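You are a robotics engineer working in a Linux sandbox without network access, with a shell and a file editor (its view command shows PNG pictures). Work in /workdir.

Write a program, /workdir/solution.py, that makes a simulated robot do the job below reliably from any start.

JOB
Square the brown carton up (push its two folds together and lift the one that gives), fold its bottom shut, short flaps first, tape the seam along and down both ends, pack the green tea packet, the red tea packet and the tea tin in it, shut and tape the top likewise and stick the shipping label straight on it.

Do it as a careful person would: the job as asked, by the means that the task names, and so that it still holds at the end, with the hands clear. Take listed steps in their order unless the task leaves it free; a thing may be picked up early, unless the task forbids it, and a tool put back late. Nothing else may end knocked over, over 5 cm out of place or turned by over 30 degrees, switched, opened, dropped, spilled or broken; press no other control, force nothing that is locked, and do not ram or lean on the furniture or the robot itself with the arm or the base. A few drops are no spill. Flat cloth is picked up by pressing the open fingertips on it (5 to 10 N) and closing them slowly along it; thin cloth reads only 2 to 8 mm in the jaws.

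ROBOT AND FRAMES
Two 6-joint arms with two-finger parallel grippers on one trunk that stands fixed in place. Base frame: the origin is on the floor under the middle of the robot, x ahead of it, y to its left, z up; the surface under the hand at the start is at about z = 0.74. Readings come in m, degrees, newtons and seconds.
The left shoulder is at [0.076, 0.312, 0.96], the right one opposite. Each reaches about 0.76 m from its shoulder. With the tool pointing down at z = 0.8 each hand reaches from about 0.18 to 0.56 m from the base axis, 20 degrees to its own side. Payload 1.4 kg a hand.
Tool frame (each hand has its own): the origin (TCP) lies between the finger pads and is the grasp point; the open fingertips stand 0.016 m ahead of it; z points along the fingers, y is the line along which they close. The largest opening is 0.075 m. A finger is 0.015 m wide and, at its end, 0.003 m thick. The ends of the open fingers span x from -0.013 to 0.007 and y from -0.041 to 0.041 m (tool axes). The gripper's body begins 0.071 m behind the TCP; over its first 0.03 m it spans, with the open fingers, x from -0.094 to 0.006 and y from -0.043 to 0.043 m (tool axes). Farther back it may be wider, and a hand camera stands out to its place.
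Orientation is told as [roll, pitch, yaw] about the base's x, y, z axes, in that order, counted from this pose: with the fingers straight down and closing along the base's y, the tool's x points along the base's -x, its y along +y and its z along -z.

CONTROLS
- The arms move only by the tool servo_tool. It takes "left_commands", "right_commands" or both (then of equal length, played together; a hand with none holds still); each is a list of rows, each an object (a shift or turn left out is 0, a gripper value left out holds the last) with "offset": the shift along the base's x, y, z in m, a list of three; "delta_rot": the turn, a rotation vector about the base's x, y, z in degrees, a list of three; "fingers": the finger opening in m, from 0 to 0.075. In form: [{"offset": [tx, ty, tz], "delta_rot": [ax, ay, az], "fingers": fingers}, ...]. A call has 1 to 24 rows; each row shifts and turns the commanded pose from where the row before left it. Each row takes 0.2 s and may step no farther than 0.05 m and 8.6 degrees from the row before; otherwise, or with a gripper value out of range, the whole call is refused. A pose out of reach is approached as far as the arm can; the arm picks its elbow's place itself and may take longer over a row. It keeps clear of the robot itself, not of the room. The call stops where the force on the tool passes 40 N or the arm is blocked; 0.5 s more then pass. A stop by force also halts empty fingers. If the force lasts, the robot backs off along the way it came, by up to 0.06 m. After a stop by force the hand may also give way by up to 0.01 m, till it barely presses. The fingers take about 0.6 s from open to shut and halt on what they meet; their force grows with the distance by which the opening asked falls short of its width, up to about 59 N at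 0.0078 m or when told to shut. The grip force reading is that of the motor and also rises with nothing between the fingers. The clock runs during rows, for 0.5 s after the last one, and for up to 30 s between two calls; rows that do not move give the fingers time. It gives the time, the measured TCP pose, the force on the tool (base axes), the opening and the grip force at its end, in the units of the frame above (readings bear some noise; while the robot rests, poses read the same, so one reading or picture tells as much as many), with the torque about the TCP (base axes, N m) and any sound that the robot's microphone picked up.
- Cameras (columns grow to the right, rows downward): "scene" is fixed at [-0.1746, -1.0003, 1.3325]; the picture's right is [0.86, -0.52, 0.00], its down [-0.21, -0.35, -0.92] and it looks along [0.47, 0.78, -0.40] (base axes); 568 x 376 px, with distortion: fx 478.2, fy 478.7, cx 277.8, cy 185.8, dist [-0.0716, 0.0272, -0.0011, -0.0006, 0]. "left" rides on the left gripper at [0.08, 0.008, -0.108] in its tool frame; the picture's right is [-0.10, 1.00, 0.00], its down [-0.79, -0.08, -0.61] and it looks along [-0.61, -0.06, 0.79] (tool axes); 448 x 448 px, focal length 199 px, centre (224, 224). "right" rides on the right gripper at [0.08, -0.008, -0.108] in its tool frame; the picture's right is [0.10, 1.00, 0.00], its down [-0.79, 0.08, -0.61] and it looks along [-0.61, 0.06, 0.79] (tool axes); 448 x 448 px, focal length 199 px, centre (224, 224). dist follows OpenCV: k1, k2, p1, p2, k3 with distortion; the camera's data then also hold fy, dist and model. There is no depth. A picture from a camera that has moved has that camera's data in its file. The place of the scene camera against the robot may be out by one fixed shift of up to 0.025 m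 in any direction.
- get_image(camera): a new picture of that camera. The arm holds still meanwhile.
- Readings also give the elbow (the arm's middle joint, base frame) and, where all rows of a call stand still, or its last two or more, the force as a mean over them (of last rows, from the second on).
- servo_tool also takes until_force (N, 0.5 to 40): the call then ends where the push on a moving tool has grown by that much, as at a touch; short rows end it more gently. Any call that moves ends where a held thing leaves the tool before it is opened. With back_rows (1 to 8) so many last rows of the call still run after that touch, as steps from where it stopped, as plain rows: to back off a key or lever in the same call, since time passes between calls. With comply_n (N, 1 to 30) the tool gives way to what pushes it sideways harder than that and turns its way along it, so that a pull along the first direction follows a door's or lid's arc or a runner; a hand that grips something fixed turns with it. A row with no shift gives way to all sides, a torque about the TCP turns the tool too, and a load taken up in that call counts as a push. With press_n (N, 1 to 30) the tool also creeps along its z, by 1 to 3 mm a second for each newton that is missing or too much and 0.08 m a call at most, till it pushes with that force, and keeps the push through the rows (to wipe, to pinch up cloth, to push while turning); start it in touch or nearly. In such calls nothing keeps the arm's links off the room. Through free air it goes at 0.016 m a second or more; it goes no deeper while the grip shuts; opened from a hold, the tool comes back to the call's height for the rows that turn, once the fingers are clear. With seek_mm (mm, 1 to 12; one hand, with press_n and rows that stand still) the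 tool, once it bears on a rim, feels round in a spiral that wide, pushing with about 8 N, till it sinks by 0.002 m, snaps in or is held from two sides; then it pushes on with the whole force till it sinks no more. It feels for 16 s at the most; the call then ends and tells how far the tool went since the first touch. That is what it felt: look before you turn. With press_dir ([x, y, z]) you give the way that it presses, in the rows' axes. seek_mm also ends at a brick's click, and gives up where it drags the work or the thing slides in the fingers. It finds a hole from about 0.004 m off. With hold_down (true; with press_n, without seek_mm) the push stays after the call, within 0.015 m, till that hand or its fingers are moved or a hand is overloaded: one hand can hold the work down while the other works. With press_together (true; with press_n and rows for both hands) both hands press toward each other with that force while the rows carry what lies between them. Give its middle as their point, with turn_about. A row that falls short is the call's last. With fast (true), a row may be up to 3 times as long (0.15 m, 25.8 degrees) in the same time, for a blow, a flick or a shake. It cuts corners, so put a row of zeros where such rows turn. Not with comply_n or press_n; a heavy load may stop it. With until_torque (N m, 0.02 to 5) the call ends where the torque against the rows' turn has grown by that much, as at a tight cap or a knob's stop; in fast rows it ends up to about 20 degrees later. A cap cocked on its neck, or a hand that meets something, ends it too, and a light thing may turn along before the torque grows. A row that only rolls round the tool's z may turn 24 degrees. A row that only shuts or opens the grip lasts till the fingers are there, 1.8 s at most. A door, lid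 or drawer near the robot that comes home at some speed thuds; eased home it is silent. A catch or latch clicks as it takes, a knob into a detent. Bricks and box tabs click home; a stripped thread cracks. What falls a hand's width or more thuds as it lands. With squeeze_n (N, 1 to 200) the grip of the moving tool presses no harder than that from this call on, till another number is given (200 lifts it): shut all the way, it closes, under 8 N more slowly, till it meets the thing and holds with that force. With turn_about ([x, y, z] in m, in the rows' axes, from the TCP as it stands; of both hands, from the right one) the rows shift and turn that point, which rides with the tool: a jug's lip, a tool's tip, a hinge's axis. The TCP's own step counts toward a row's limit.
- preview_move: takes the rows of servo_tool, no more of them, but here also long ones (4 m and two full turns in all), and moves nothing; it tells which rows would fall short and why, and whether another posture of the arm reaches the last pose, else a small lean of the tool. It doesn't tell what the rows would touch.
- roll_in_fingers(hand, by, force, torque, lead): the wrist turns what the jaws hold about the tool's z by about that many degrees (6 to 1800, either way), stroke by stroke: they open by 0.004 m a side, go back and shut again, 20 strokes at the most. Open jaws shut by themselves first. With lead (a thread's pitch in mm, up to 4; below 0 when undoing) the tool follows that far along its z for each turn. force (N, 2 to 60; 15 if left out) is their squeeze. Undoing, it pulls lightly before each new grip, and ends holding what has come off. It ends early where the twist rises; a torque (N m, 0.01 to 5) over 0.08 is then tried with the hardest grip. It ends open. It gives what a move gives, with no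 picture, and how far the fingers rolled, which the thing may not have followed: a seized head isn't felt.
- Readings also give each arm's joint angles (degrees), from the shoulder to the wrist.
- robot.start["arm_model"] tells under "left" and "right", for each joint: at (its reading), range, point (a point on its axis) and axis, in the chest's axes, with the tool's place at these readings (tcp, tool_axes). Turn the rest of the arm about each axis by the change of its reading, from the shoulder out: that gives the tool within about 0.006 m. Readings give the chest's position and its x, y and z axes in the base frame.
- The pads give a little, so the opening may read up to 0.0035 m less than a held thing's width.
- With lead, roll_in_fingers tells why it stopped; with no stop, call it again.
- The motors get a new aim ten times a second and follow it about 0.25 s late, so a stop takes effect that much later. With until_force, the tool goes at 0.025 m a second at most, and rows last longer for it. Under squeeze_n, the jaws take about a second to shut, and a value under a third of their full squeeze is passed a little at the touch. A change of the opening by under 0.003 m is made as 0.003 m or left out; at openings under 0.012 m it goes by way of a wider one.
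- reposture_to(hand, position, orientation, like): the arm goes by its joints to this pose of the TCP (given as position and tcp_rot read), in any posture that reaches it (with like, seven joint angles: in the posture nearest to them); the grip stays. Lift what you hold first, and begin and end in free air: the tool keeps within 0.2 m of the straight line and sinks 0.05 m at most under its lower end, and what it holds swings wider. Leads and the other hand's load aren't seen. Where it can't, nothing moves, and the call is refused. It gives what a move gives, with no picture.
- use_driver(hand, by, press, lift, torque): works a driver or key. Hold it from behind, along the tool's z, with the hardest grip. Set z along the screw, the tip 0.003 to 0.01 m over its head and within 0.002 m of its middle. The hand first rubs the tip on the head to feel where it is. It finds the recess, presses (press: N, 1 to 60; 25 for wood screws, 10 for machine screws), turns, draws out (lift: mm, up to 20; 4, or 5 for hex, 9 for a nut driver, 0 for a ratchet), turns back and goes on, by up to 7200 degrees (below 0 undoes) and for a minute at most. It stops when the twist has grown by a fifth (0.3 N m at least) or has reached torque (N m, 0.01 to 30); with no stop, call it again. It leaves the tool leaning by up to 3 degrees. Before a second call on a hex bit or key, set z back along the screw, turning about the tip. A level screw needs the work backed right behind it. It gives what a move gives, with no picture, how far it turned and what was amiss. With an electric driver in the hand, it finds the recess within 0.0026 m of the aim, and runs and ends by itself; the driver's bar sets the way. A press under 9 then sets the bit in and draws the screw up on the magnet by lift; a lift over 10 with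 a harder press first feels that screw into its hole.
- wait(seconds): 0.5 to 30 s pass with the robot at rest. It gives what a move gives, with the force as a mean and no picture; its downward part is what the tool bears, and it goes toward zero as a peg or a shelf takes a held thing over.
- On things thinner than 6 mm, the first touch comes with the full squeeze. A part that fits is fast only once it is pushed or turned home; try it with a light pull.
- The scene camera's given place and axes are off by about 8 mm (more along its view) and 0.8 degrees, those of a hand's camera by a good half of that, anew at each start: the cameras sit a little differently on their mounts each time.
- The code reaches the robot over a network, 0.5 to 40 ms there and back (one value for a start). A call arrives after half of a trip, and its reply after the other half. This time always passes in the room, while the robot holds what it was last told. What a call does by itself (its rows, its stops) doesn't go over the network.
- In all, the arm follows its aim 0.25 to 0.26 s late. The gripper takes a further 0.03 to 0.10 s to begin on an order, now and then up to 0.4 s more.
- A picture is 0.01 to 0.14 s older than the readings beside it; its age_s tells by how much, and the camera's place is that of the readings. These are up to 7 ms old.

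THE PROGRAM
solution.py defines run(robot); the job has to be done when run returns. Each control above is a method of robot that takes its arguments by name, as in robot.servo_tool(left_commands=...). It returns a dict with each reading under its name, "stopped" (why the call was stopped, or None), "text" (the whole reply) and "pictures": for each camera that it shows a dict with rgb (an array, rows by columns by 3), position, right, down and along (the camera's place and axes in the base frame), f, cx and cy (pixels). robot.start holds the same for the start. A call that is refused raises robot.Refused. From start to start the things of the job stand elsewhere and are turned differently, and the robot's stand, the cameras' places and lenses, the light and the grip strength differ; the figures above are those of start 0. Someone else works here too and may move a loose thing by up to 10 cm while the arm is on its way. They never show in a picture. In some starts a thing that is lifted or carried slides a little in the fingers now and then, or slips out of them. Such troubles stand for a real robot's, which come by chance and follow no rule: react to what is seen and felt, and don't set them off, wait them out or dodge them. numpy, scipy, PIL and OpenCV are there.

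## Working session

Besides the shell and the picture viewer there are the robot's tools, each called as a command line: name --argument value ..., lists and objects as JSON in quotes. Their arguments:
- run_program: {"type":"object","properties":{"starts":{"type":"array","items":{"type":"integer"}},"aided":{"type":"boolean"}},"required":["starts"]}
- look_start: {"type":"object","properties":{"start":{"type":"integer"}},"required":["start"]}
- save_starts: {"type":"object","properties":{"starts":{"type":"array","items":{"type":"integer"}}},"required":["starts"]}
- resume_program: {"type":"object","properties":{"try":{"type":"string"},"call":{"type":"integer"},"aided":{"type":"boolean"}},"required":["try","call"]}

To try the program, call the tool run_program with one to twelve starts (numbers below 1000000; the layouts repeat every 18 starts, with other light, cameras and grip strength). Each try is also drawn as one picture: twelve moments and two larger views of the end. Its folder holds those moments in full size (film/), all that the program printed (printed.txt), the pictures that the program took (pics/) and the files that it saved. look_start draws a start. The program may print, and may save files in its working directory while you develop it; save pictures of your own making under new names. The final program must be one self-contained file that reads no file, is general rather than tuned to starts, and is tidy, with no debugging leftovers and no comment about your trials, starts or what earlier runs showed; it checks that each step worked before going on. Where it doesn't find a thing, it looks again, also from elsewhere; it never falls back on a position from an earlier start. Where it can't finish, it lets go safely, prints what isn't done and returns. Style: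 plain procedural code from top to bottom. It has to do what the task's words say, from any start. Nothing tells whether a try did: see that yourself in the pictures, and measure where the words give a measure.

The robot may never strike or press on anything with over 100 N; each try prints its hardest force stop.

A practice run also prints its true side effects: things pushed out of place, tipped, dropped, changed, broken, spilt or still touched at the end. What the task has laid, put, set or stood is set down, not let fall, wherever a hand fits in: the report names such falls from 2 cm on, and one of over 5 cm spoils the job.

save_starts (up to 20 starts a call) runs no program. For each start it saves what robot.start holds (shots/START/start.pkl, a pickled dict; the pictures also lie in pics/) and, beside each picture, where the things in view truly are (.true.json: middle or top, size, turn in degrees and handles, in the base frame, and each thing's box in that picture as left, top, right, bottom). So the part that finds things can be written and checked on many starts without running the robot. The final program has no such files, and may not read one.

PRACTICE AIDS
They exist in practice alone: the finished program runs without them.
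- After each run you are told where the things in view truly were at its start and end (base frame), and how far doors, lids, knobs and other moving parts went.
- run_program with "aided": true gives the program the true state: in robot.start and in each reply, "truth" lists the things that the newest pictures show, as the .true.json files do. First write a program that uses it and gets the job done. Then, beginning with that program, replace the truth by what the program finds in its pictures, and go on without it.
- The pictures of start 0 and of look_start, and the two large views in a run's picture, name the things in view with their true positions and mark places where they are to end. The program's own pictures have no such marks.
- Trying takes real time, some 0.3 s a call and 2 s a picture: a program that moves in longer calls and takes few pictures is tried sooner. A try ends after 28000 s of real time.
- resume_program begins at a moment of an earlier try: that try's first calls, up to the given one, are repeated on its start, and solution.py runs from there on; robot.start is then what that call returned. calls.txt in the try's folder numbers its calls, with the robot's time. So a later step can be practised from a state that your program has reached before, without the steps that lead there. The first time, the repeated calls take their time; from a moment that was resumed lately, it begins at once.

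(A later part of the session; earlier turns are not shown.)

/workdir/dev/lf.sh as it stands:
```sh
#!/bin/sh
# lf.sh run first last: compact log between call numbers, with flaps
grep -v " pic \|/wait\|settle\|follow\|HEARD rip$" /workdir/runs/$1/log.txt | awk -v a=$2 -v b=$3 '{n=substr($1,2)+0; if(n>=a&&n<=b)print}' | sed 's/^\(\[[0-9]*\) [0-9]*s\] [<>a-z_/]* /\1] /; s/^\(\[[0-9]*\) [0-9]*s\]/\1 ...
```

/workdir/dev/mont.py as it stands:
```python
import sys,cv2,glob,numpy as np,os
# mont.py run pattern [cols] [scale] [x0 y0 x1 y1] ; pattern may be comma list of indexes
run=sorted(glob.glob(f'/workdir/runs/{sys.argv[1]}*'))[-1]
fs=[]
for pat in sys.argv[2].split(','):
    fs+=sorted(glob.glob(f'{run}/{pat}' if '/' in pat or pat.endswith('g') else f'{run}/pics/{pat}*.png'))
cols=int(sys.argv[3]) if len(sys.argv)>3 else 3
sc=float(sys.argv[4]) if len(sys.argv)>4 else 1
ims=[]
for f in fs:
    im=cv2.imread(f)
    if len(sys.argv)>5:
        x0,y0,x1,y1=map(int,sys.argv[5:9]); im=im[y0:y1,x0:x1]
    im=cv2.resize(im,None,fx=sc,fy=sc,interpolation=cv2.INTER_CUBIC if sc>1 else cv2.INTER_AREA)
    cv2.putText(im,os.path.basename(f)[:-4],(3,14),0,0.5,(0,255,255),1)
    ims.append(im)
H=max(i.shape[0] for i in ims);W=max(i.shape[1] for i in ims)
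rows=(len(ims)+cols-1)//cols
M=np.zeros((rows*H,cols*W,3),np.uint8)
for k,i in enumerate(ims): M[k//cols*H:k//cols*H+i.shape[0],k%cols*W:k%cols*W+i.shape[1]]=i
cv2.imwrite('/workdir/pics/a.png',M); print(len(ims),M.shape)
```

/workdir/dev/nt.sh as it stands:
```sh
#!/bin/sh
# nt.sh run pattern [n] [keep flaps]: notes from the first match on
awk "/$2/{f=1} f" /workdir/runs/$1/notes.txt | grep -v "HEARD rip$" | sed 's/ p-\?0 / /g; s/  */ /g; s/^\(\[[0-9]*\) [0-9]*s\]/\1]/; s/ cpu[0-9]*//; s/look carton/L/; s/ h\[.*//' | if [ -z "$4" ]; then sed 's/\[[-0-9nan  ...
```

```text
truly, at the end (base frame, m): brown carton middle [0.382, -0.283, 0.866], turned -55.0 degrees; tea packet middle [0.428, 0.192, 0.768], turned -88.0 degrees; brown carton inside top [0.445, -0.239, 0.911], turned -55.0 degrees; tea packet middle [0.431, 0.042, 0.768], turned -84.0 degrees; tea tin middle [0.431, 0.111, 0.768], turned -88.0 degrees; red tape gun middle [0.56, -0.571, 0.823], turned 32.0 degrees; parts board middle [0.553, -0.55, 0.744], turned -93.0 degrees; brown carton right top flap middle [0.508, -0.33, 0.782], turned to 0.0 degrees (shut 90.0, open 0.0); brown carton right wall middle [0.508, -0.33, 0.866], turned to 87.4 degrees (shut 90.0, open 0.0); brown carton right bottom flap middle [0.488, -0.298, 0.913], turned to 90.0 degrees (shut 90.0, open 0.0); brown carton front top flap middle [0.383, -0.283, 0.778], turned to 0.6 degrees (shut 90.0, open 0.0); tea towel middle [0.529, 0.346, 0.768], its own corners [[0.537, 0.445, 0.749], [0.637, 0.402, 0.745], [0.593, 0.346, 0.775], [0.413, 0.354, 0.745]], 17% lying open; brown carton front bottom flap middle [0.414, -0.261, 0.917], turned to 90.3 degrees (shut 90.0, open 0.0); washing tub middle [0.546, 0.365, 0.77], turned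 -90.0 degrees; brown carton back bottom flap middle [0.481, -0.223, 0.917], turned to 90.3 degrees (shut 90.0, open 0.0); brown carton back wall middle [0.512, -0.201, 0.866], turned to 92.6 degrees (shut 90.0, open 0.0)
truly, parts that move: brown carton left bottom flap turns from 90 (shut) to 0 (open) degrees: 0 at the start, 0 to 136.4 on the way, 90 at the end; brown carton front bottom flap turns from 90 (shut) to 0 (open) degrees: 0 at the start, 0 to 90.5 on the way, 90.3 at the end; brown carton left wall turns from 90 (shut) to 0 (open) degrees: 2 at the start, 2 to 135.1 on the way, 87.4 at the end; brown carton back bottom flap turns from 90 (shut) to 0 (open) degrees: 0 at the start, -1.6 to 90.3 on the way, 90.3 at the end; brown carton right bottom flap turns from 90 (shut) to 0 (open) degrees: -0 at the start, -0 to 132.7 on the way, 90 at the end; brown carton back wall turns from 90 (shut) to 0 (open) degrees: 178 at the start, 45 to 178 on the way, 92.6 at the end; brown carton left top flap turns from 90 (shut) to 0 (open) degrees: 0 at the start, 0 to 0 on the way, -0 at the end; brown carton front top flap turns from 90 (shut) to 0 (open) degrees: 0 at the start, -2.8 to 6.3 on the way, 0.6 at the end
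Could not tape the bottom: the roller does not find the carton's far end.
Could not tape the bottom: row 1 steps farther than a row can; nothing moved.
Could not tape the bottom: something is in the right hand's way.

start 84: the program ran to its end; ended at 1345 s after 917 calls; force stops 0; side effects: none; picture: runs/076_start84/film.png
truly, at the start (base frame, m): brown carton middle [0.446, -0.209, 0.742], turned -84.0 degrees; tea packet middle [0.32, 0.141, 0.768], turned -86.0 degrees; brown carton inside top [0.401, -0.213, 0.818], turned -84.0 degrees; tea packet middle [0.33, -0.021, 0.768], turned -86.0 degrees; tea tin middle [0.325, 0.06, 0.768], turned -86.0 degrees; shipping label middle [0.495, 0.07, 0.823], turned -86.0 degrees; parts board middle [0.425, 0.066, 0.744], turned -86.0 degrees; brown carton left bottom flap middle [0.358, -0.187, 0.748], turned to 0.0 degrees (shut 90.0, open 0.0); brown carton front bottom flap middle [0.357, -0.218, 0.742], turned to 0.0 degrees (shut 90.0, open 0.0); label feeder middle [0.521, 0.072, 0.785], turned -86.0 degrees; brown carton left wall middle [0.442, -0.179, 0.748], turned to 2.0 degrees (shut 90.0, open 0.0); tea towel middle [0.429, 0.296, 0.768], its own corners [[0.437, 0.395, 0.749], [0.537, 0.352, 0.745], [0.493, 0.296, 0.775], [0.313, 0.304, 0.745]], 17% lying open; washing tub middle [0.446, 0.315, 0.77], turned -90.0 degrees; brown carton back bottom flap middle [0.373, -0.367, 0.751], turned to 0.0 degrees (shut 90.0, open 0.0); brown carton left top flap middle [0.527, -0.17, 0.748], turned to 0.0 degrees (shut 90.0, open 0.0); brown carton front top flap middle [0.534, -0.2, 0.742], turned to 0.0 degrees (shut 90.0, open 0.0)
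truly, at the end (base frame, m): brown carton middle [0.492, -0.197, 0.792], turned -60.0 degrees; shipping label middle [0.453, -0.223, 0.845], turned -150.0 degrees; brown carton back top flap middle [0.395, -0.26, 0.843], turned to 90.2 degrees (shut 90.0, open 0.0); brown carton right top flap middle [0.46, -0.298, 0.839], turned to 90.0 degrees (shut 90.0, open 0.0); brown carton back wall middle [0.362, -0.279, 0.792], turned to 92.0 degrees (shut 90.0, open 0.0); brown carton left top flap middle [0.393, -0.178, 0.839], turned to 90.0 degrees (shut 90.0, open 0.0); brown carton front top flap middle [0.459, -0.217, 0.843], turned to 90.3 degrees (shut 90.0, open 0.0); brown carton right wall middle [0.481, -0.33, 0.792], turned to 88.0 degrees (shut 90.0, open 0.0); tea towel middle [0.429, 0.296, 0.768], its own corners [[0.437, 0.395, 0.749], [0.537, 0.352, 0.745], [0.493, 0.296, 0.775], [0.313, 0.304, 0.745]], 17% lying open; washing tub middle [0.446, 0.315, 0.77], turned -90.0 degrees; brown carton back bottom flap middle [0.395, -0.26, 0.742], turned to 90.0 degrees (shut 90.0, open 0.0); brown carton left wall middle [0.372, -0.146, 0.792], turned to 88.0 degrees (shut 90.0, open 0.0); red tape gun middle [0.446, -0.582, 0.777], turned 4.0 degrees; parts board middle [0.455, -0.599, 0.744], turned -90.0 degrees
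truly, parts that move: brown carton left bottom flap turns from 90 (shut) to 0 (open) degrees: 0 at the start, -0.7 to 138.7 on the way, 89.7 at the end; brown carton front bottom flap turns from 90 (shut) to 0 (open) degrees: 0 at the start, 0 to 90.6 on the way, 90 at the end; brown carton left wall turns from 90 (shut) to 0 (open) degrees: 2 at the start, 2 to 135.1 on the way, 88 at the end; brown carton back bottom flap turns from 90 (shut) to 0 (open) degrees: 0 at the start, -1 to 90.3 on the way, 90 at the end; brown carton left top flap turns from 90 (shut) to 0 (open) degrees: 0 at the start, -1.6 to 132 on the way, 90 at the end; brown carton front top flap turns from 90 (shut) to 0 (open) degrees: 0 at the start, -5.3 to 90.3 on the way, 90.3 at the end; brown carton right bottom flap turns from 90 (shut) to 0 (open) degrees: -0 at the start, -0.3 to 132.5 on the way, 89.7 at the end; brown carton back wall turns from 90 (shut) to 0 (open) degrees: 178 at the start, 45 to 178 on the way, 92 at the end

start 85: the program ran to its end; ended at 893 s after 622 calls; force stops 0; side effects: none; picture: runs/076_start85/film.png
truly, at the start (base frame, m): brown carton middle [0.376, -0.195, 0.742], turned -90.0 degrees; tea packet middle [0.296, 0.146, 0.768], turned -90.0 degrees; brown carton inside top [0.331, -0.195, 0.818], turned -90.0 degrees; tea packet middle [0.296, -0.016, 0.768], turned -90.0 degrees; tea tin middle [0.296, 0.065, 0.768], turned -90.0 degrees; shipping label middle [0.466, 0.065, 0.823], turned -90.0 degrees; brown carton front bottom flap middle [0.287, -0.195, 0.742], turned to 0.0 degrees (shut 90.0, open 0.0); brown carton left bottom flap middle [0.291, -0.165, 0.748], turned to 0.0 degrees (shut 90.0, open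 0.0); brown carton left wall middle [0.376, -0.165, 0.748], turned to 2.0 degrees (shut 90.0, open 0.0); brown carton back bottom flap middle [0.287, -0.345, 0.751], turned to 0.0 degrees (shut 90.0, open 0.0); brown carton back wall middle [0.376, -0.345, 0.751], turned to 178.0 degrees (shut 90.0, open 0.0); parts board middle [0.396, 0.065, 0.744], turned -90.0 degrees; brown carton left top flap middle [0.461, -0.165, 0.748], turned to 0.0 degrees (shut 90.0, open 0.0); brown carton front top flap middle [0.465, -0.195, 0.742], turned to 0.0 degrees (shut 90.0, open 0.0); brown carton back top flap middle [0.465, -0.345, 0.751], turned to 0.0 degrees (shut 90.0, open 0.0); label feeder middle [0.492, 0.065, 0.785], turned -90.0 degrees
truly, at the end (base frame, m): brown carton middle [0.455, -0.286, 0.792], turned -82.0 degrees; tea packet middle [0.427, -0.341, 0.767], turned -171.0 degrees; brown carton inside top [0.378, -0.297, 0.748], turned -82.0 degrees; tea packet middle [0.281, -0.106, 0.76], turned -99.0 degrees; tea tin middle [0.296, 0.065, 0.768], turned -90.0 degrees; shipping label middle [0.466, 0.065, 0.823], turned -90.0 degrees; brown carton left top flap middle [0.364, -0.191, 0.877], turned to -0.0 degrees (shut 90.0, open 0.0); brown carton left wall middle [0.363, -0.191, 0.793], turned to 89.9 degrees (shut 90.0, open 0.0); brown carton left bottom flap middle [0.369, -0.229, 0.746], turned to 89.8 degrees (shut 90.0, open 0.0); parts board middle [0.396, 0.065, 0.744], turned -90.0 degrees; brown carton back top flap middle [0.303, -0.307, 0.881], turned to 1.2 degrees (shut 90.0, open 0.0); brown carton front top flap middle [0.454, -0.286, 0.881], turned to 0.3 degrees (shut 90.0, open 0.0); brown carton back wall middle [0.302, -0.308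, 0.793], turned to 90.1 degrees (shut 90.0, open 0.0); label feeder middle [0.492, 0.065, 0.785], turned -90.0 degrees; brown carton back bottom flap middle [0.34, -0.302, 0.742], turned to 89.9 degrees (shut 90.0, open 0.0); brown carton front bottom flap middle [0.417, -0.291, 0.742], turned to 90.1 degrees (shut 90.0, open 0.0)
truly, parts that move: brown carton front bottom flap turns from 90 (shut) to 0 (open) degrees: 0 at the start, 0 to 90.9 on the way, 90.1 at the end; brown carton left bottom flap turns from 90 (shut) to 0 (open) degrees: 0 at the start, 0 to 134 on the way, 89.8 at the end; brown carton left wall turns from 90 (shut) to 0 (open) degrees: 2 at the start, 2 to 135.1 on the way, 89.9 at the end; brown carton back bottom flap turns from 90 (shut) to 0 (open) degrees: 0 at the start, -1.4 to 90.3 on the way, 89.9 at the end; brown carton back wall turns from 90 (shut) to 0 (open) degrees: 178 at the start, 45 to 178 on the way, 90.1 at the end; brown carton left top flap turns from 90 (shut) to 0 (open) degrees: 0 at the start, 0 to 0 on the way, -0 at the end; brown carton front top flap turns from 90 (shut) to 0 (open) degrees: 0 at the start, -4.4 to 6.1 on the way, 0.3 at the end; brown carton back top flap turns from 90 (shut) to 0 (open) degrees: 0 at the start, -4.7 to 5.8 on the way, 1.2 at the end
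Could not pack the red tea packet: the red tea packet does not stay where it is.
Could not pack the red tea packet: the red tea packet does not stay where it is.
Could not pack the red tea packet: the fingers missed the red tea packet.

start 86: the program ran to its end; ended at 1330 s after 934 calls; force stops 0; side effects: none; picture: runs/076_start86/film.png
truly, at the start (base frame, m): tea packet middle [0.445, 0.182, 0.768], turned -92.0 degrees; brown carton inside top [0.486, -0.147, 0.818], turned -87.0 degrees; tea packet middle [0.438, 0.02, 0.768], turned -92.0 degrees; tea tin middle [0.441, 0.101, 0.768], turned -92.0 degrees; shipping label middle [0.611, 0.095, 0.823], turned -92.0 degrees; brown carton left bottom flap middle [0.444, -0.119, 0.748], turned to 0.0 degrees (shut 90.0, open 0.0); brown carton front bottom flap middle [0.442, -0.149, 0.742], turned to 0.0 degrees (shut 90.0, open 0.0); brown carton left wall middle [0.529, -0.115, 0.748], turned to 2.0 degrees (shut 90.0, open 0.0); brown carton back bottom flap middle [0.449, -0.299, 0.751], turned to 0.0 degrees (shut 90.0, open 0.0); parts board middle [0.541, 0.097, 0.744], turned -92.0 degrees; brown carton right bottom flap middle [0.454, -0.329, 0.744], turned to -0.0 degrees (shut 90.0, open 0.0); brown carton back wall middle [0.538, -0.294, 0.751], turned to 178.0 degrees (shut 90.0, open 0.0); tea towel middle [0.529, 0.346, 0.768], its own corners [[0.537, 0.445, 0.749], [0.637, 0.402, 0.745], [0.593, 0.346, 0.775], [0.413, 0.354, 0.745]], 17% lying open; brown carton left top flap middle [0.614, -0.111, 0.748], turned to 0.0 degrees (shut 90.0, open 0.0); brown carton front top flap middle [0.619, -0.141, 0.742], turned to 0.0 degrees (shut 90.0, open 0.0);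 brown carton right wall middle [0.539, -0.325, 0.744], turned to 2.0 degrees (shut 90.0, open 0.0)
truly, at the end (base frame, m): brown carton middle [0.503, -0.193, 0.792], turned -58.0 degrees; shipping label middle [0.467, -0.22, 0.845], turned -150.0 degrees; brown carton back top flap middle [0.405, -0.253, 0.843], turned to 90.1 degrees (shut 90.0, open 0.0); brown carton right top flap middle [0.474, -0.292, 0.839], turned to 89.8 degrees (shut 90.0, open 0.0); brown carton back wall middle [0.373, -0.273, 0.792], turned to 90.1 degrees (shut 90.0, open 0.0); brown carton left top flap middle [0.402, -0.175, 0.839], turned to 89.8 degrees (shut 90.0, open 0.0); brown carton front top flap middle [0.471, -0.213, 0.843], turned to 89.9 degrees (shut 90.0, open 0.0); brown carton right wall middle [0.494, -0.324, 0.792], turned to 89.9 degrees (shut 90.0, open 0.0); brown carton back bottom flap middle [0.405, -0.253, 0.742], turned to 90.0 degrees (shut 90.0, open 0.0); tea towel middle [0.529, 0.346, 0.768], its own corners [[0.537, 0.445, 0.749], [0.637, 0.402, 0.745], [0.593, 0.346, 0.775], [0.413, 0.354, 0.745]], 17% lying open; brown carton left wall middle [0.382, -0.142, 0.792], turned to 89.9 degrees (shut 90.0, open 0.0); washing tub middle [0.546, 0.365, 0.77], turned -90.0 degrees; red tape gun middle [0.516, -0.55, 0.777], turned -3.0 degrees
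truly, parts that move: brown carton left bottom flap turns from 90 (shut) to 0 (open) degrees: 0 at the start, 0 to 135.2 on the way, 89.7 at the end; brown carton front bottom flap turns from 90 (shut) to 0 (open) degrees: 0 at the start, -1.1 to 90.6 on the way, 90 at the end; brown carton left wall turns from 90 (shut) to 0 (open) degrees: 2 at the start, 2 to 135.1 on the way, 89.9 at the end; brown carton back bottom flap turns from 90 (shut) to 0 (open) degrees: 0 at the start, -4 to 90.3 on the way, 90 at the end; brown carton right bottom flap turns from 90 (shut) to 0 (open) degrees: -0 at the start, -0 to 135.1 on the way, 89.7 at the end; brown carton back wall turns from 90 (shut) to 0 (open) degrees: 178 at the start, 45 to 178 on the way, 90.1 at the end; brown carton left top flap turns from 90 (shut) to 0 (open) degrees: 0 at the start, 0 to 132 on the way, 89.8 at the end; brown carton front top flap turns from 90 (shut) to 0 (open) degrees: 0 at the start, -6.7 to 90.3 on the way, 89.9 at the end

start 87: the program ran to its end; ended at 1368 s after 974 calls; force stops 0; side effects: none; picture: runs/076_start87/film.png
truly, at the start (base frame, m): brown carton middle [0.422, -0.164, 0.742], turned -79.0 degrees; tea packet middle [0.324, 0.198, 0.768], turned -91.0 degrees; brown carton inside top [0.379, -0.173, 0.818], turned -79.0 degrees; tea packet middle [0.322, 0.036, 0.768], turned -91.0 degrees; tea tin middle [0.323, 0.117, 0.768], turned -91.0 degrees; shipping label middle [0.493, 0.115, 0.823], turned -91.0 degrees; brown carton left bottom flap middle [0.333, -0.151, 0.748], turned to 0.0 degrees (shut 90.0, open 0.0); brown carton front bottom flap middle [0.335, -0.182, 0.742], turned to 0.0 degrees (shut 90.0,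 open 0.0); brown carton left wall middle [0.417, -0.135, 0.748], turned to 2.0 degrees (shut 90.0, open 0.0); parts board middle [0.423, 0.116, 0.744], turned -91.0 degrees; label feeder middle [0.519, 0.114, 0.785], turned -91.0 degrees; brown carton back bottom flap middle [0.365, -0.329, 0.751], turned to 0.0 degrees (shut 90.0, open 0.0); brown carton left top flap middle [0.5, -0.118, 0.748], turned to 0.0 degrees (shut 90.0, open 0.0); brown carton front top flap middle [0.51, -0.147, 0.742], turned to 0.0 degrees (shut 90.0, open 0.0); brown carton back wall middle [0.452, -0.311, 0.751], turned to 178.0 degrees (shut 90.0, open 0.0); brown carton right bottom flap middle [0.374, -0.357, 0.744], turned to -0.0 degrees (shut 90.0, open 0.0)
truly, at the end (base frame, m): brown carton middle [0.492, -0.189, 0.792], turned -59.0 degrees; shipping label middle [0.452, -0.218, 0.845], turned -150.0 degrees; brown carton back top flap middle [0.396, -0.253, 0.843], turned to 90.2 degrees (shut 90.0, open 0.0); brown carton right top flap middle [0.461, -0.291, 0.839], turned to 90.0 degrees (shut 90.0, open 0.0); brown carton back wall middle [0.363, -0.273, 0.792], turned to 92.2 degrees (shut 90.0, open 0.0); brown carton left top flap middle [0.393, -0.171, 0.839], turned to 90.0 degrees (shut 90.0, open 0.0); brown carton front top flap middle [0.459, -0.209, 0.843], turned to 90.3 degrees (shut 90.0, open 0.0); tea towel middle [0.429, 0.346, 0.768], its own corners [[0.437, 0.445, 0.749], [0.537, 0.402, 0.745], [0.493, 0.346, 0.775], [0.313, 0.354, 0.745]], 17% lying open; brown carton right wall middle [0.482, -0.323, 0.792], turned to 87.8 degrees (shut 90.0, open 0.0); washing tub middle [0.446, 0.365, 0.77], turned -90.0 degrees; brown carton back bottom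 flap middle [0.396, -0.253, 0.742], turned to 90.0 degrees (shut 90.0, open 0.0); brown carton left wall middle [0.372, -0.139, 0.792], turned to 87.8 degrees (shut 90.0, open 0.0); red tape gun middle [0.448, -0.561, 0.777], turned 9.0 degrees; parts board middle [0.453, -0.555, 0.744], turned -86.0 degrees; parts board middle [0.423, 0.116, 0.744], turned -91.0 degrees; label feeder middle [0.519, 0.115, 0.785], turned -91.0 degrees
truly, parts that move: brown carton left bottom flap turns from 90 (shut) to 0 (open) degrees: 0 at the start, 0 to 134 on the way, 89.7 at the end; brown carton front bottom flap turns from 90 (shut) to 0 (open) degrees: 0 at the start, 0 to 90.6 on the way, 90 at the end; brown carton left wall turns from 90 (shut) to 0 (open) degrees: 2 at the start, 2 to 135.1 on the way, 87.8 at the end; brown carton back bottom flap turns from 90 (shut) to 0 (open) degrees: 0 at the start, -1.5 to 90.3 on the way, 90 at the end; brown carton left top flap turns from 90 (shut) to 0 (open) degrees: 0 at the start, -1.5 to 132 on the way, 90 at the end; brown carton front top flap turns from 90 (shut) to 0 (open) degrees: 0 at the start, -3.3 to 90.3 on the way, 90.3 at the end; brown carton back wall turns from 90 (shut) to 0 (open) degrees: 178 at the start, 45 to 178 on the way, 92.2 at the end; brown carton right bottom flap turns from 90 (shut) to 0 (open) degrees: -0 at the start, -0 to 132.9 on the way, 89.7 at the end

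start 88: the program ran to its end; ended at 1441 s after 955 calls; force stops 0; side effects: none; picture: runs/076_start88/film.png
truly, at the start (base frame, m): brown carton middle [0.395, -0.126, 0.742], turned -86.0 degrees; tea packet middle [0.328, 0.244, 0.768], turned -87.0 degrees; brown carton inside top [0.35, -0.129, 0.818], turned -86.0 degrees; tea packet middle [0.337, 0.083, 0.768], turned -87.0 degrees; tea tin middle [0.332, 0.164, 0.768], turned -87.0 degrees; shipping label middle [0.502, 0.174, 0.823], turned -87.0 degrees; brown carton left bottom flap middle [0.308, -0.101, 0.748], turned to 0.0 degrees (shut 90.0, open 0.0); brown carton left wall middle [0.393, -0.096, 0.748], turned to 2.0 degrees (shut 90.0, open 0.0); brown carton front bottom flap middle [0.306, -0.132, 0.742], turned to 0.0 degrees (shut 90.0, open 0.0); parts board middle [0.432, 0.169, 0.744], turned -87.0 degrees; label feeder middle [0.528, 0.175, 0.785], turned -87.0 degrees; brown carton left top flap middle [0.478, -0.091, 0.748], turned to 0.0 degrees (shut 90.0, open 0.0); brown carton front top flap middle [0.484, -0.121, 0.742], turned to 0.0 degrees (shut 90.0, open 0.0); brown carton back bottom flap middle [0.315, -0.281, 0.751], turned to 0.0 degrees (shut 90.0, open 0.0); tea towel middle [0.429, 0.396, 0.768], its own corners [[0.437, 0.495, 0.749], [0.537, 0.453, 0.745], [0.493, 0.396, 0.775], [0.313, 0.404, 0.745]], 17% lying open; brown carton back wall middle [0.404, -0.276, 0.751], turned to 178.0 degrees (shut 90.0, open 0.0)
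truly, at the end (base frame, m): brown carton middle [0.489, -0.184, 0.792], turned -58.0 degrees; shipping label middle [0.449, -0.215, 0.845], turned -149.0 degrees; brown carton back top flap middle [0.391, -0.246, 0.843], turned to 90.2 degrees (shut 90.0, open 0.0); brown carton right top flap middle [0.46, -0.284, 0.839], turned to 90.0 degrees (shut 90.0, open 0.0); brown carton back wall middle [0.359, -0.267, 0.792], turned to 90.3 degrees (shut 90.0, open 0.0); brown carton left top flap middle [0.388, -0.167, 0.839], turned to 90.0 degrees (shut 90.0, open 0.0); brown carton front top flap middle [0.457, -0.205, 0.843], turned to 90.3 degrees (shut 90.0, open 0.0); tea towel middle [0.429, 0.396, 0.768], its own corners [[0.437, 0.495, 0.749], [0.537, 0.453, 0.745], [0.493, 0.396, 0.775], [0.313, 0.404, 0.745]], 17% lying open; brown carton right wall middle [0.481, -0.316, 0.792], turned to 89.7 degrees (shut 90.0, open 0.0); washing tub middle [0.446, 0.415, 0.77], turned -90.0 degrees; red tape gun middle [0.421, -0.507, 0.777], turned 5.0 degrees; brown carton left wall middle [0.367, -0.135, 0.792], turned to 89.7 degrees (shut 90.0, open 0.0); parts board middle [0.435, -0.507, 0.744], turned -85.0 degrees; parts board middle [0.433, 0.17, 0.744], turned -87.0 degrees; label feeder middle [0.529, 0.175, 0.785], turned -87.0 degrees
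truly, parts that move: brown carton left bottom flap turns from 90 (shut) to 0 (open) degrees: 0 at the start, 0 to 133.7 on the way, 89.7 at the end; brown carton left wall turns from 90 (shut) to 0 (open) degrees: 2 at the start, 2 to 135.1 on the way, 89.7 at the end; brown carton front bottom flap turns from 90 (shut) to 0 (open) degrees: 0 at the start, -1.5 to 90.3 on the way, 90 at the end; brown carton left top flap turns from 90 (shut) to 0 (open) degrees: 0 at the start, -1.9 to 131 on the way, 90 at the end; brown carton front top flap turns from 90 (shut) to 0 (open) degrees: 0 at the start, -2.9 to 90.4 on the way, 90.3 at the end; brown carton back bottom flap turns from 90 (shut) to 0 (open) degrees: 0 at the start, -3.5 to 90.3 on the way, 90 at the end; brown carton back wall turns from 90 (shut) to 0 (open) degrees: 178 at the start, 45 to 178 on the way, 90.3 at the end; brown carton back top flap turns from 90 (shut) to 0 (open) degrees: 0 at the start, -3.8 to 90.9 on the way, 90.2 at the end
Could not square the carton up: the carton is not square.
Could not turn its bottom up: the carton was not found.

start 89: the program ran to its end; ended at 1373 s after 992 calls; force stops 0; side effects: none; picture: runs/076_start89/film.png
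truly, at the start (base frame, m): brown carton middle [0.445, -0.109, 0.742], turned -101.0 degrees; tea packet middle [0.337, 0.245, 0.768], turned -95.0 degrees; brown carton inside top [0.402, -0.101, 0.818], turned -101.0 degrees; tea packet middle [0.322, 0.084, 0.768], turned -95.0 degrees; tea tin middle [0.33, 0.165, 0.768], turned -95.0 degrees; shipping label middle [0.499, 0.149, 0.823], turned -95.0 degrees; brown carton left bottom flap middle [0.368, -0.064, 0.748], turned to 0.0 degrees (shut 90.0, open 0.0); brown carton front bottom flap middle [0.358, -0.092, 0.742], turned to 0.0 degrees (shut 90.0, open 0.0); parts board middle [0.429, 0.155, 0.744], turned -95.0 degrees; brown carton left wall middle [0.451, -0.079, 0.748], turned to 2.0 degrees (shut 90.0, open 0.0); brown carton back bottom flap middle [0.33, -0.24, 0.751], turned to 0.0 degrees (shut 90.0, open 0.0); label feeder middle [0.525, 0.146, 0.785], turned -95.0 degrees; brown carton back wall middle [0.418, -0.256, 0.751], turned to 178.0 degrees (shut 90.0, open 0.0); tea towel middle [0.429, 0.396, 0.768], its own corners [[0.437, 0.495, 0.749], [0.537, 0.453, 0.745], [0.493, 0.396, 0.775], [0.313, 0.404, 0.745]], 17% lying open; brown carton left top flap middle [0.535, -0.095, 0.748], turned to 0.0 degrees (shut 90.0, open 0.0); brown carton front top flap middle [0.533, -0.125, 0.742], turned to 0.0 degrees (shut 90.0, open 0.0)
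truly, at the end (base frame, m): brown carton middle [0.486, -0.184, 0.792], turned -57.0 degrees; shipping label middle [0.447, -0.208, 0.845], turned -147.0 degrees; brown carton back top flap middle [0.39, -0.249, 0.843], turned to 90.2 degrees (shut 90.0, open 0.0); brown carton right top flap middle [0.459, -0.285, 0.839], turned to 90.0 degrees (shut 90.0, open 0.0); brown carton back wall middle [0.358, -0.27, 0.792], turned to 90.9 degrees (shut 90.0, open 0.0); brown carton left top flap middle [0.385, -0.169, 0.839], turned to 90.0 degrees (shut 90.0, open 0.0); brown carton front top flap middle [0.454, -0.205, 0.843], turned to 90.3 degrees (shut 90.0, open 0.0); brown carton right wall middle [0.48, -0.317, 0.792], turned to 89.1 degrees (shut 90.0, open 0.0); tea towel middle [0.429, 0.396, 0.768], its own corners [[0.437, 0.495, 0.749], [0.537, 0.453, 0.745], [0.493, 0.396, 0.775], [0.313, 0.404, 0.745]], 17% lying open; red tape gun middle [0.419, -0.493, 0.777], turned 3.0 degrees; washing tub middle [0.446, 0.415, 0.77], turned -90.0 degrees; brown carton left wall middle [0.364, -0.137, 0.792], turned to 89.1 degrees (shut 90.0, open 0.0); parts board middle [0.436, -0.502, 0.744], turned -93.0 degrees; parts board middle [0.43, 0.155, 0.744], turned -95.0 degrees; label feeder middle [0.526, 0.147, 0.785], turned -95.0 degrees
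truly, parts that move: brown carton left bottom flap turns from 90 (shut) to 0 (open) degrees: 0 at the start, 0 to 133.5 on the way, 89.7 at the end; brown carton front bottom flap turns from 90 (shut) to 0 (open) degrees: 0 at the start, 0 to 90.6 on the way, 90 at the end; brown carton left wall turns from 90 (shut) to 0 (open) degrees: 2 at the start, 2 to 135.1 on the way, 89.1 at the end; brown carton back bottom flap turns from 90 (shut) to 0 (open) degrees: 0 at the start, -4.3 to 90.3 on the way, 90 at the end; brown carton back wall turns from 90 (shut) to 0 (open) degrees: 178 at the start, 45 to 178 on the way, 90.9 at the end; brown carton left top flap turns from 90 (shut) to 0 (open) degrees: 0 at the start, -1.4 to 131 on the way, 90 at the end; brown carton front top flap turns from 90 (shut) to 0 (open) degrees: 0 at the start, -4.5 to 90.3 on the way, 90.3 at the end; brown carton back top flap turns from 90 (shut) to 0 (open) degrees: 0 at the start, -2.6 to 90.9 on the way, 90.2 at the end
Could not fold the long bottom flaps: a flap stands up again.
Could not fold the long top flaps: a flap stands up again.
```

```bash
cd /workdir; ls runs | tail -13; sh dev/nt.sh 076_start77 "step 8" 40 | cut -c1-230
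```

```text
075_start63
076_start74
076_start76
076_start77
076_start81
076_start82
076_start83
076_start84
076_start85
076_start86
076_start87
076_start88
076_start89
[513] === step 8 pack the green tea packet
[517] L 0.6 slr 0.54 (419 -207 792) r0 y100.7 w88.0  TRUE (417 -209 792) r0 y100.9 w88.1 
[520] look green tea packet 5.6 sr 0.66 (384 231 747) r0 y-0.6 TRUE (380 232 768) y-90.0 t0
[525] look green tea packet 0.6 slr 0.78 (386 234 746) r0 y-0.3 TRUE (380 232 768) y-90.0 t0
[541] look tea board 1.3 slr 0.77 (483 151 740) r0 y0.2 TRUE ?
[548] let go at (533 -38 740) r0 y-25.0
[555] look green tea packet 0.7 sr 0.79 (531 -34 738) r0 y-25.2 TRUE (526 -37 760) y-115.0 t0
[569] L 0.9 sr 0.54 (418 -208 792) r0 y100.5 w88.0  TRUE (417 -209 792) r-0 y100.8 w88.1 
[585] let go at (469 -253 747) r19 y-79.5
[589] look green tea packet 1.2 sr 0.57 (470 -268 748) r0 y-76.5 TRUE (463 -255 767) y-170.0 t0
[590] === step 9 pack the red tea packet
[593] L 0.8 sr 0.52 (421 -209 792) r0 y100.3 w88.3  TRUE (418 -211 792) r0 y100.3 w88.1 
[596] look red tea packet 5.0 sl 0.64 (381 81 747) r0 y4.8 TRUE (377 80 768) y-81.0 t0
[601] look red tea packet 0.6 slr 0.54 (381 78 748) r0 y4.2 TRUE (377 80 768) y-81.0 t0
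[611] PRINT Could not pack the red tea packet: the fingers missed the red tea packet.
[616] L 0.6 sr 0.56 (420 -209 792) r0 y99.6 w88.1  TRUE (418 -211 792) r0 y100.3 w88.1 
[620] look red tea packet 0.9 slr 0.37 (388 71 747) r0 y-0.2 TRUE (381 69 774) y-4.0 t90
[624] look red tea packet 0.8 sr 0.38 (394 75 744) r0 y8.0 TRUE (381 69 774) y-4.0 t90
[629] look red tea packet 0.6 slr 0.51 (394 71 742) r0 y8.2 TRUE (381 69 774) y-4.0 t90
[637] PRINT Could not pack the red tea packet: the fingers missed the red tea packet.
[642] L 0.6 sr 0.59 (420 -209 792) r0 y99.7 w88.2  TRUE (418 -211 792) r0 y100.3 w88.1 
[646] look red tea packet 0.7 slr 0.52 (397 71 741) r0 y6.0 TRUE (381 66 774) y-6.0 t90
[651] look red tea packet 0.6 slr 0.51 (395 68 741) r0 y6.6 TRUE (381 66 774) y-6.0 t90
[659] PRINT Could not pack the red tea packet: the fingers missed the red tea packet.
[661] FAILED
[662] end (418 -211 792) r0 y100.3 w88.1 
```

```bash
cd /workdir; sh dev/nt.sh 076_start85 "step 9" 50 | cut -c1-200
```

```text
[517] === step 9 pack the red tea packet
[520] L 0.5 sr 0.51 (379 -297 792) r0 y97.5 w90.4  TRUE (378 -297 793) r0 y98.0 w89.9 
[522] look red tea packet 0.8 s 0.57 (299 -15 748) r0 y-0.3 TRUE (296 -15 768) y-89.0 t0
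[526] look red tea packet 0.5 sl 0.65 (300 -15 747) r0 y0.1 TRUE (296 -15 768) y-89.0 t0
[540] look tea board 0.7 sl 0.80 (401 64 738) r0 y-0.8 TRUE ?
[547] let go at (342 -93 740) r0 y-10.0
[553] look red tea packet inf sr 0.18 (333 -86 740) r0 y-0.2 TRUE (338 -90 760) y-99.0 t0
[556] look red tea packet 0.7 srr 0.75 (342 -91 738) r0 y-10.1 TRUE (338 -90 760) y-99.0 t0
[560] look red tea packet inf sr 0.20 (334 -87 737) r0 y-3.2 TRUE (338 -90 760) y-99.0 t0
[563] look red tea packet 0.8 srr 0.67 (342 -91 738) r0 y-9.6 TRUE (338 -90 760) y-99.0 t0
[567] look red tea packet inf sr 0.24 (335 -86 737) r0 y-1.8 TRUE (338 -90 760) y-99.0 t0
[570] look red tea packet 0.7 srr 0.75 (342 -91 737) r0 y-9.8 TRUE (338 -90 760) y-99.0 t0
[574] look red tea packet 1.0 sr 0.42 (335 -79 737) r0 y-1.2 TRUE (338 -90 760) y-99.0 t0
[574] PRINT Could not pack the red tea packet: the red tea packet does not stay where it is.
[577] L 0.4 sr 0.49 (379 -298 792) r0 y98.0 w90.9  TRUE (378 -297 793) r0 y98.1 w89.9 
[580] look red tea packet 0.9 sr 0.40 (347 -82 737) r0 y2.9 TRUE (338 -90 760) y-99.0 t0
[584] look red tea packet 0.7 sr 0.77 (342 -91 738) r0 y-10.0 TRUE (338 -90 760) y-99.0 t0
[588] look red tea packet inf sr 0.29 (334 -81 737) r0 y-5.6 TRUE (338 -90 760) y-99.0 t0
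[591] look red tea packet 0.7 srr 0.69 (342 -91 738) r0 y-9.8 TRUE (338 -90 760) y-99.0 t0
[595] look red tea packet 0.9 sr 0.53 (334 -79 737) r0 y-0.9 TRUE (338 -90 760) y-99.0 t0
[599] look red tea packet 0.7 sr 0.72 (344 -91 737) r0 y-9.9 TRUE (338 -90 760) y-99.0 t0
[599] PRINT Could not pack the red tea packet: the red tea packet does not stay where it is.
[602] L 0.4 sr 0.49 (380 -298 792) r0 y97.9 w90.8  TRUE (378 -297 793) r0 y98.1 w89.9 
[605] look red tea packet 0.7 sr 0.71 (343 -91 737) r0 y-10.0 TRUE (338 -90 760) y-99.0 t0
[609] look red tea packet 0.9 sr 0.72 (342 -91 737) r0 y-9.8 TRUE (338 -90 760) y-99.0 t0
[619] PRINT Could not pack the red tea packet: the fingers missed the red tea packet.
[621] FAILED
[622] end (378 -297 793) r0 y98.1 w89.9 
```

```bash
cd /workdir; sh dev/lf.sh 076_start77 601 612 n 200; sh dev/lf.sh 076_start85 609 620 n 200; grep -n "red tea\|tea packet" runs/076_start77/notes.txt | head -3 | cut -c1-200; python dev/mont.py 076_start77 'film/10*,film/11*' 2 1; ls runs/076_start77/pics | grep png | tail -32 | tr '\n' ' '
```

```text
[601] ## look red tea packet 0.6 slr 0.54 (381 78 748) r0 y4.2 TRUE (377 80 768) y-81.0 t0
[602] r [-1 -4 2]/1 [0 0 2] g70 (418 -211 792) r0 y100.3 w88.1 
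[606] r [-1 0 0]/0 [1 0 2] g70 (418 -211 792) r0 y100.3 w88.1 
[607] r [7 10 7]/3 [-1 2 5] g70 (418 -211 792) r0 y100.3 w88.1 
[608] r [-4 -5 1]/1 [0 0 2] g70 (418 -211 792) r0 y100.3 w88.1 
[609] r [-3 -5 0]/1 [-1 0 2] g40 (418 -211 792) r0 y100.3 w88.1 
[610] r [-3 -5 0]/1 [-1 -1 2] g40 (418 -211 792) r0 y100.3 w88.1 
[611] r [-4 -7 -1]/1 [0 1 2] g73 (418 -211 792) r0 y100.3 w88.1 
[611] ## PRINT Could not pack the red tea packet: the fingers missed the red tea packet.
[612] r [-1 0 48]/0 [-1 1 -2] g73 (418 -211 792) r0 y100.3 w88.1 
[609] ## look red tea packet 0.9 sr 0.72 (342 -91 737) r0 y-9.8 TRUE (338 -90 760) y-99.0 t0
[610] r [-1 0 1]/0 [0 0 2] g70 (378 -297 793) r0 y98.1 w89.9 
[614] r [-2 -2 0]/1 [0 1 2] g70 (378 -297 793) r0 y98.1 w89.9 
[615] r [1 -1 0]/0 [-1 0 2] g70 (378 -297 793) r0 y98.1 w89.9 
[616] r [9 0 4]/2 [0 0 4] g70 (378 -297 793) r0 y98.1 w89.9 
[617] r [5 1 0]/1 [-1 -1 0] (378 -297 793) r0 y98.1 w89.9 
[618] r [5 1 0]/1 [-1 -1 1] (378 -297 793) r0 y98.1 w89.9 
[619] r [4 0 0]/1 [0 0 1] g72 (378 -297 793) r0 y98.1 w89.9 
[619] ## PRINT Could not pack the red tea packet: the fingers missed the red tea packet.
[620] r [-2 -1 49]/0 [0 0 -2] g72 (378 -297 793) r0 y98.1 w89.9 
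66:[513 771s] === step 8 pack the green tea packet
68:[520 774s]   look green tea packet 5.6 sr 0.66 (384 231 747) r0 p0 y-0.6 TRUE (380 232 768) y-90.0 t0 cpu0
69:[525 779s]   look green tea packet 0.6 slr 0.78 (386 234 746) r0 p0 y-0.3 TRUE (380 232 768) y-90.0 t0 cpu1
2 (400, 1280, 3)
586_scene.png 587_right.png 600_scene.png 601_right.png 620_scene.png 621_right.png 624_scene.png 625_right.png 627_scene.png 628_left.png 631_scene.png 632_left.png 633_right.png 647_scene.png 648_right.png 650_scene.png 651_left.png 652_right.png 655_scene.png 656_right.png 659_scene.png 660_left.png 661_right.png 673_scene.png 674_right.png 676_scene.png 677_left.png 678_right.png 681_scene.png 682_left.png 683_right.png 694_scene.png 
```

```bash
cd /workdir; cat dev/tp.py dev/ov.py dev/lf.sh
```

```text
import sys,glob,pickle,re,numpy as np,cv2
sys.path.insert(0,'/workdir/dev')
import main as M
from main import *
def load(run,n):
    D=pickle.load(open(f'/workdir/runs/{run}/look_{n}.pkl','rb')); return D
if __name__=='__main__':
    tiles=[]
    for a in sys.argv[1:]:
        run,n=a.split(':'); D=load(run,n); row=[]
        for v in D['views']:
            im=v.rgb.copy()
            if v.camera=='scene':
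                c=project(v,D['S']['things']['carton'][None,:3])[0].astype(int); x0=np.clip(c[0]-100,0,568-200); y0=np.clip(c[1]-80,0,376-145)
                im=cv2.resize(im[y0:y0+145,x0:x0+200],(400,290))
            cv2.putText(im,a,(2,12),0,0.4,(255,255,0)); row.append(np.ascontiguousarray(im))
        r=np.hstack(row); tiles.append(np.pad(r,((0,0),(0,1296-r.shape[1]),(0,0))))
    cv2.imwrite('/workdir/pics/a.png',np.vstack(tiles)[...,::-1])
"""ov.py run:look[,run:look..] [refit]: overlay of the fitted things on the pictures of looks"""
import pickle,sys,cv2,numpy as np
sys.path.insert(0,'/workdir/dev')
from main import *
import spy
def load(run,n):
    D=pickle.load(open(f'/workdir/runs/{run}/look_{n}.pkl','rb')); vars(S).update(D['S'])
    for v in D['views']:
        shade=np.log(cv2.GaussianBlur(v.rgb.astype(np.float32),(0,0),0.7)+12); g=shade.mean(2,keepdims=True); v.shade=0.7*g+2*(shade-g); v.maps={}; mask_robot(v)
    return D
def draw(v,sc=1.25):
    im=cv2.resize(v.rgb[:,:,::-1],None,fx=sc,fy=sc,interpolation=cv2.INTER_CUBIC); sol=all_solids()
    for name in S.things:
        p=outline(solids_of(name))[0]
        for x,y in (project(v,p[in_sight(v,p,sol)])+0.5)*sc: cv2.circle(im,(int(x),int(y)),1,(255,0,0) if name=='carton' else (255,0,255),-1)
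    return im
def sheet(ims,cols=3,size=(520,340)):
    ims=[cv2.resize(i,size,interpolation=cv2.INTER_AREA) for i in ims]
    while len(ims)%cols: ims.append(ims[0]*0)
    cv2.imwrite('/workdir/pics/a.png',np.vstack([np.hstack(ims[k:k+cols]) for k in range(0,len(ims),cols)]))
if __name__=='__main__':
    ims=[]
    for a in sys.argv[1].split(','):
        D=load(*a.split(':')); r=measure(D['views'],*D['a']); print(a,r,spy.fmt(S.things[D['a'][0]]),'TRUE',spy.fmt(spy.true_carton(D['truth'])))
        ims+=[draw(v) for v in D['views'][:3]]
    sheet(ims)
#!/bin/sh
# lf.sh run first last: compact log between call numbers, with flaps
grep -v " pic \|/wait\|settle\|follow\|HEARD rip$" /workdir/runs/$1/log.txt | awk -v a=$2 -v b=$3 '{n=substr($1,2)+0; if(n>=a&&n<=b)print}' | sed 's/^\(\[[0-9]*\) [0-9]*s\] [<>a-z_/]* /\1] /; s/^\(\[[0-9]*\) [0-9]*s\]/\1]/; s/ p-\?0 / /g; s/  */ /g; s/\[ /[/g; s/ g0 / /g; s/nan/?/g; s/ cpu[0-9]*//; s/## look carton/L/; s/ e=/ /g; s/ F=/ /g; s/ h\[.*//' | if [ "$4" = b ]; then sed 's/|[-0-9? ]*\]/]/g'; elif [ "$4" = t ]; then sed 's/\[[-0-9? ]*|/[/g'; else sed 's/\[[-0-9? ]*|[-0-9? ]*\]//g'; fi | cut -c1-${5:-150}
```

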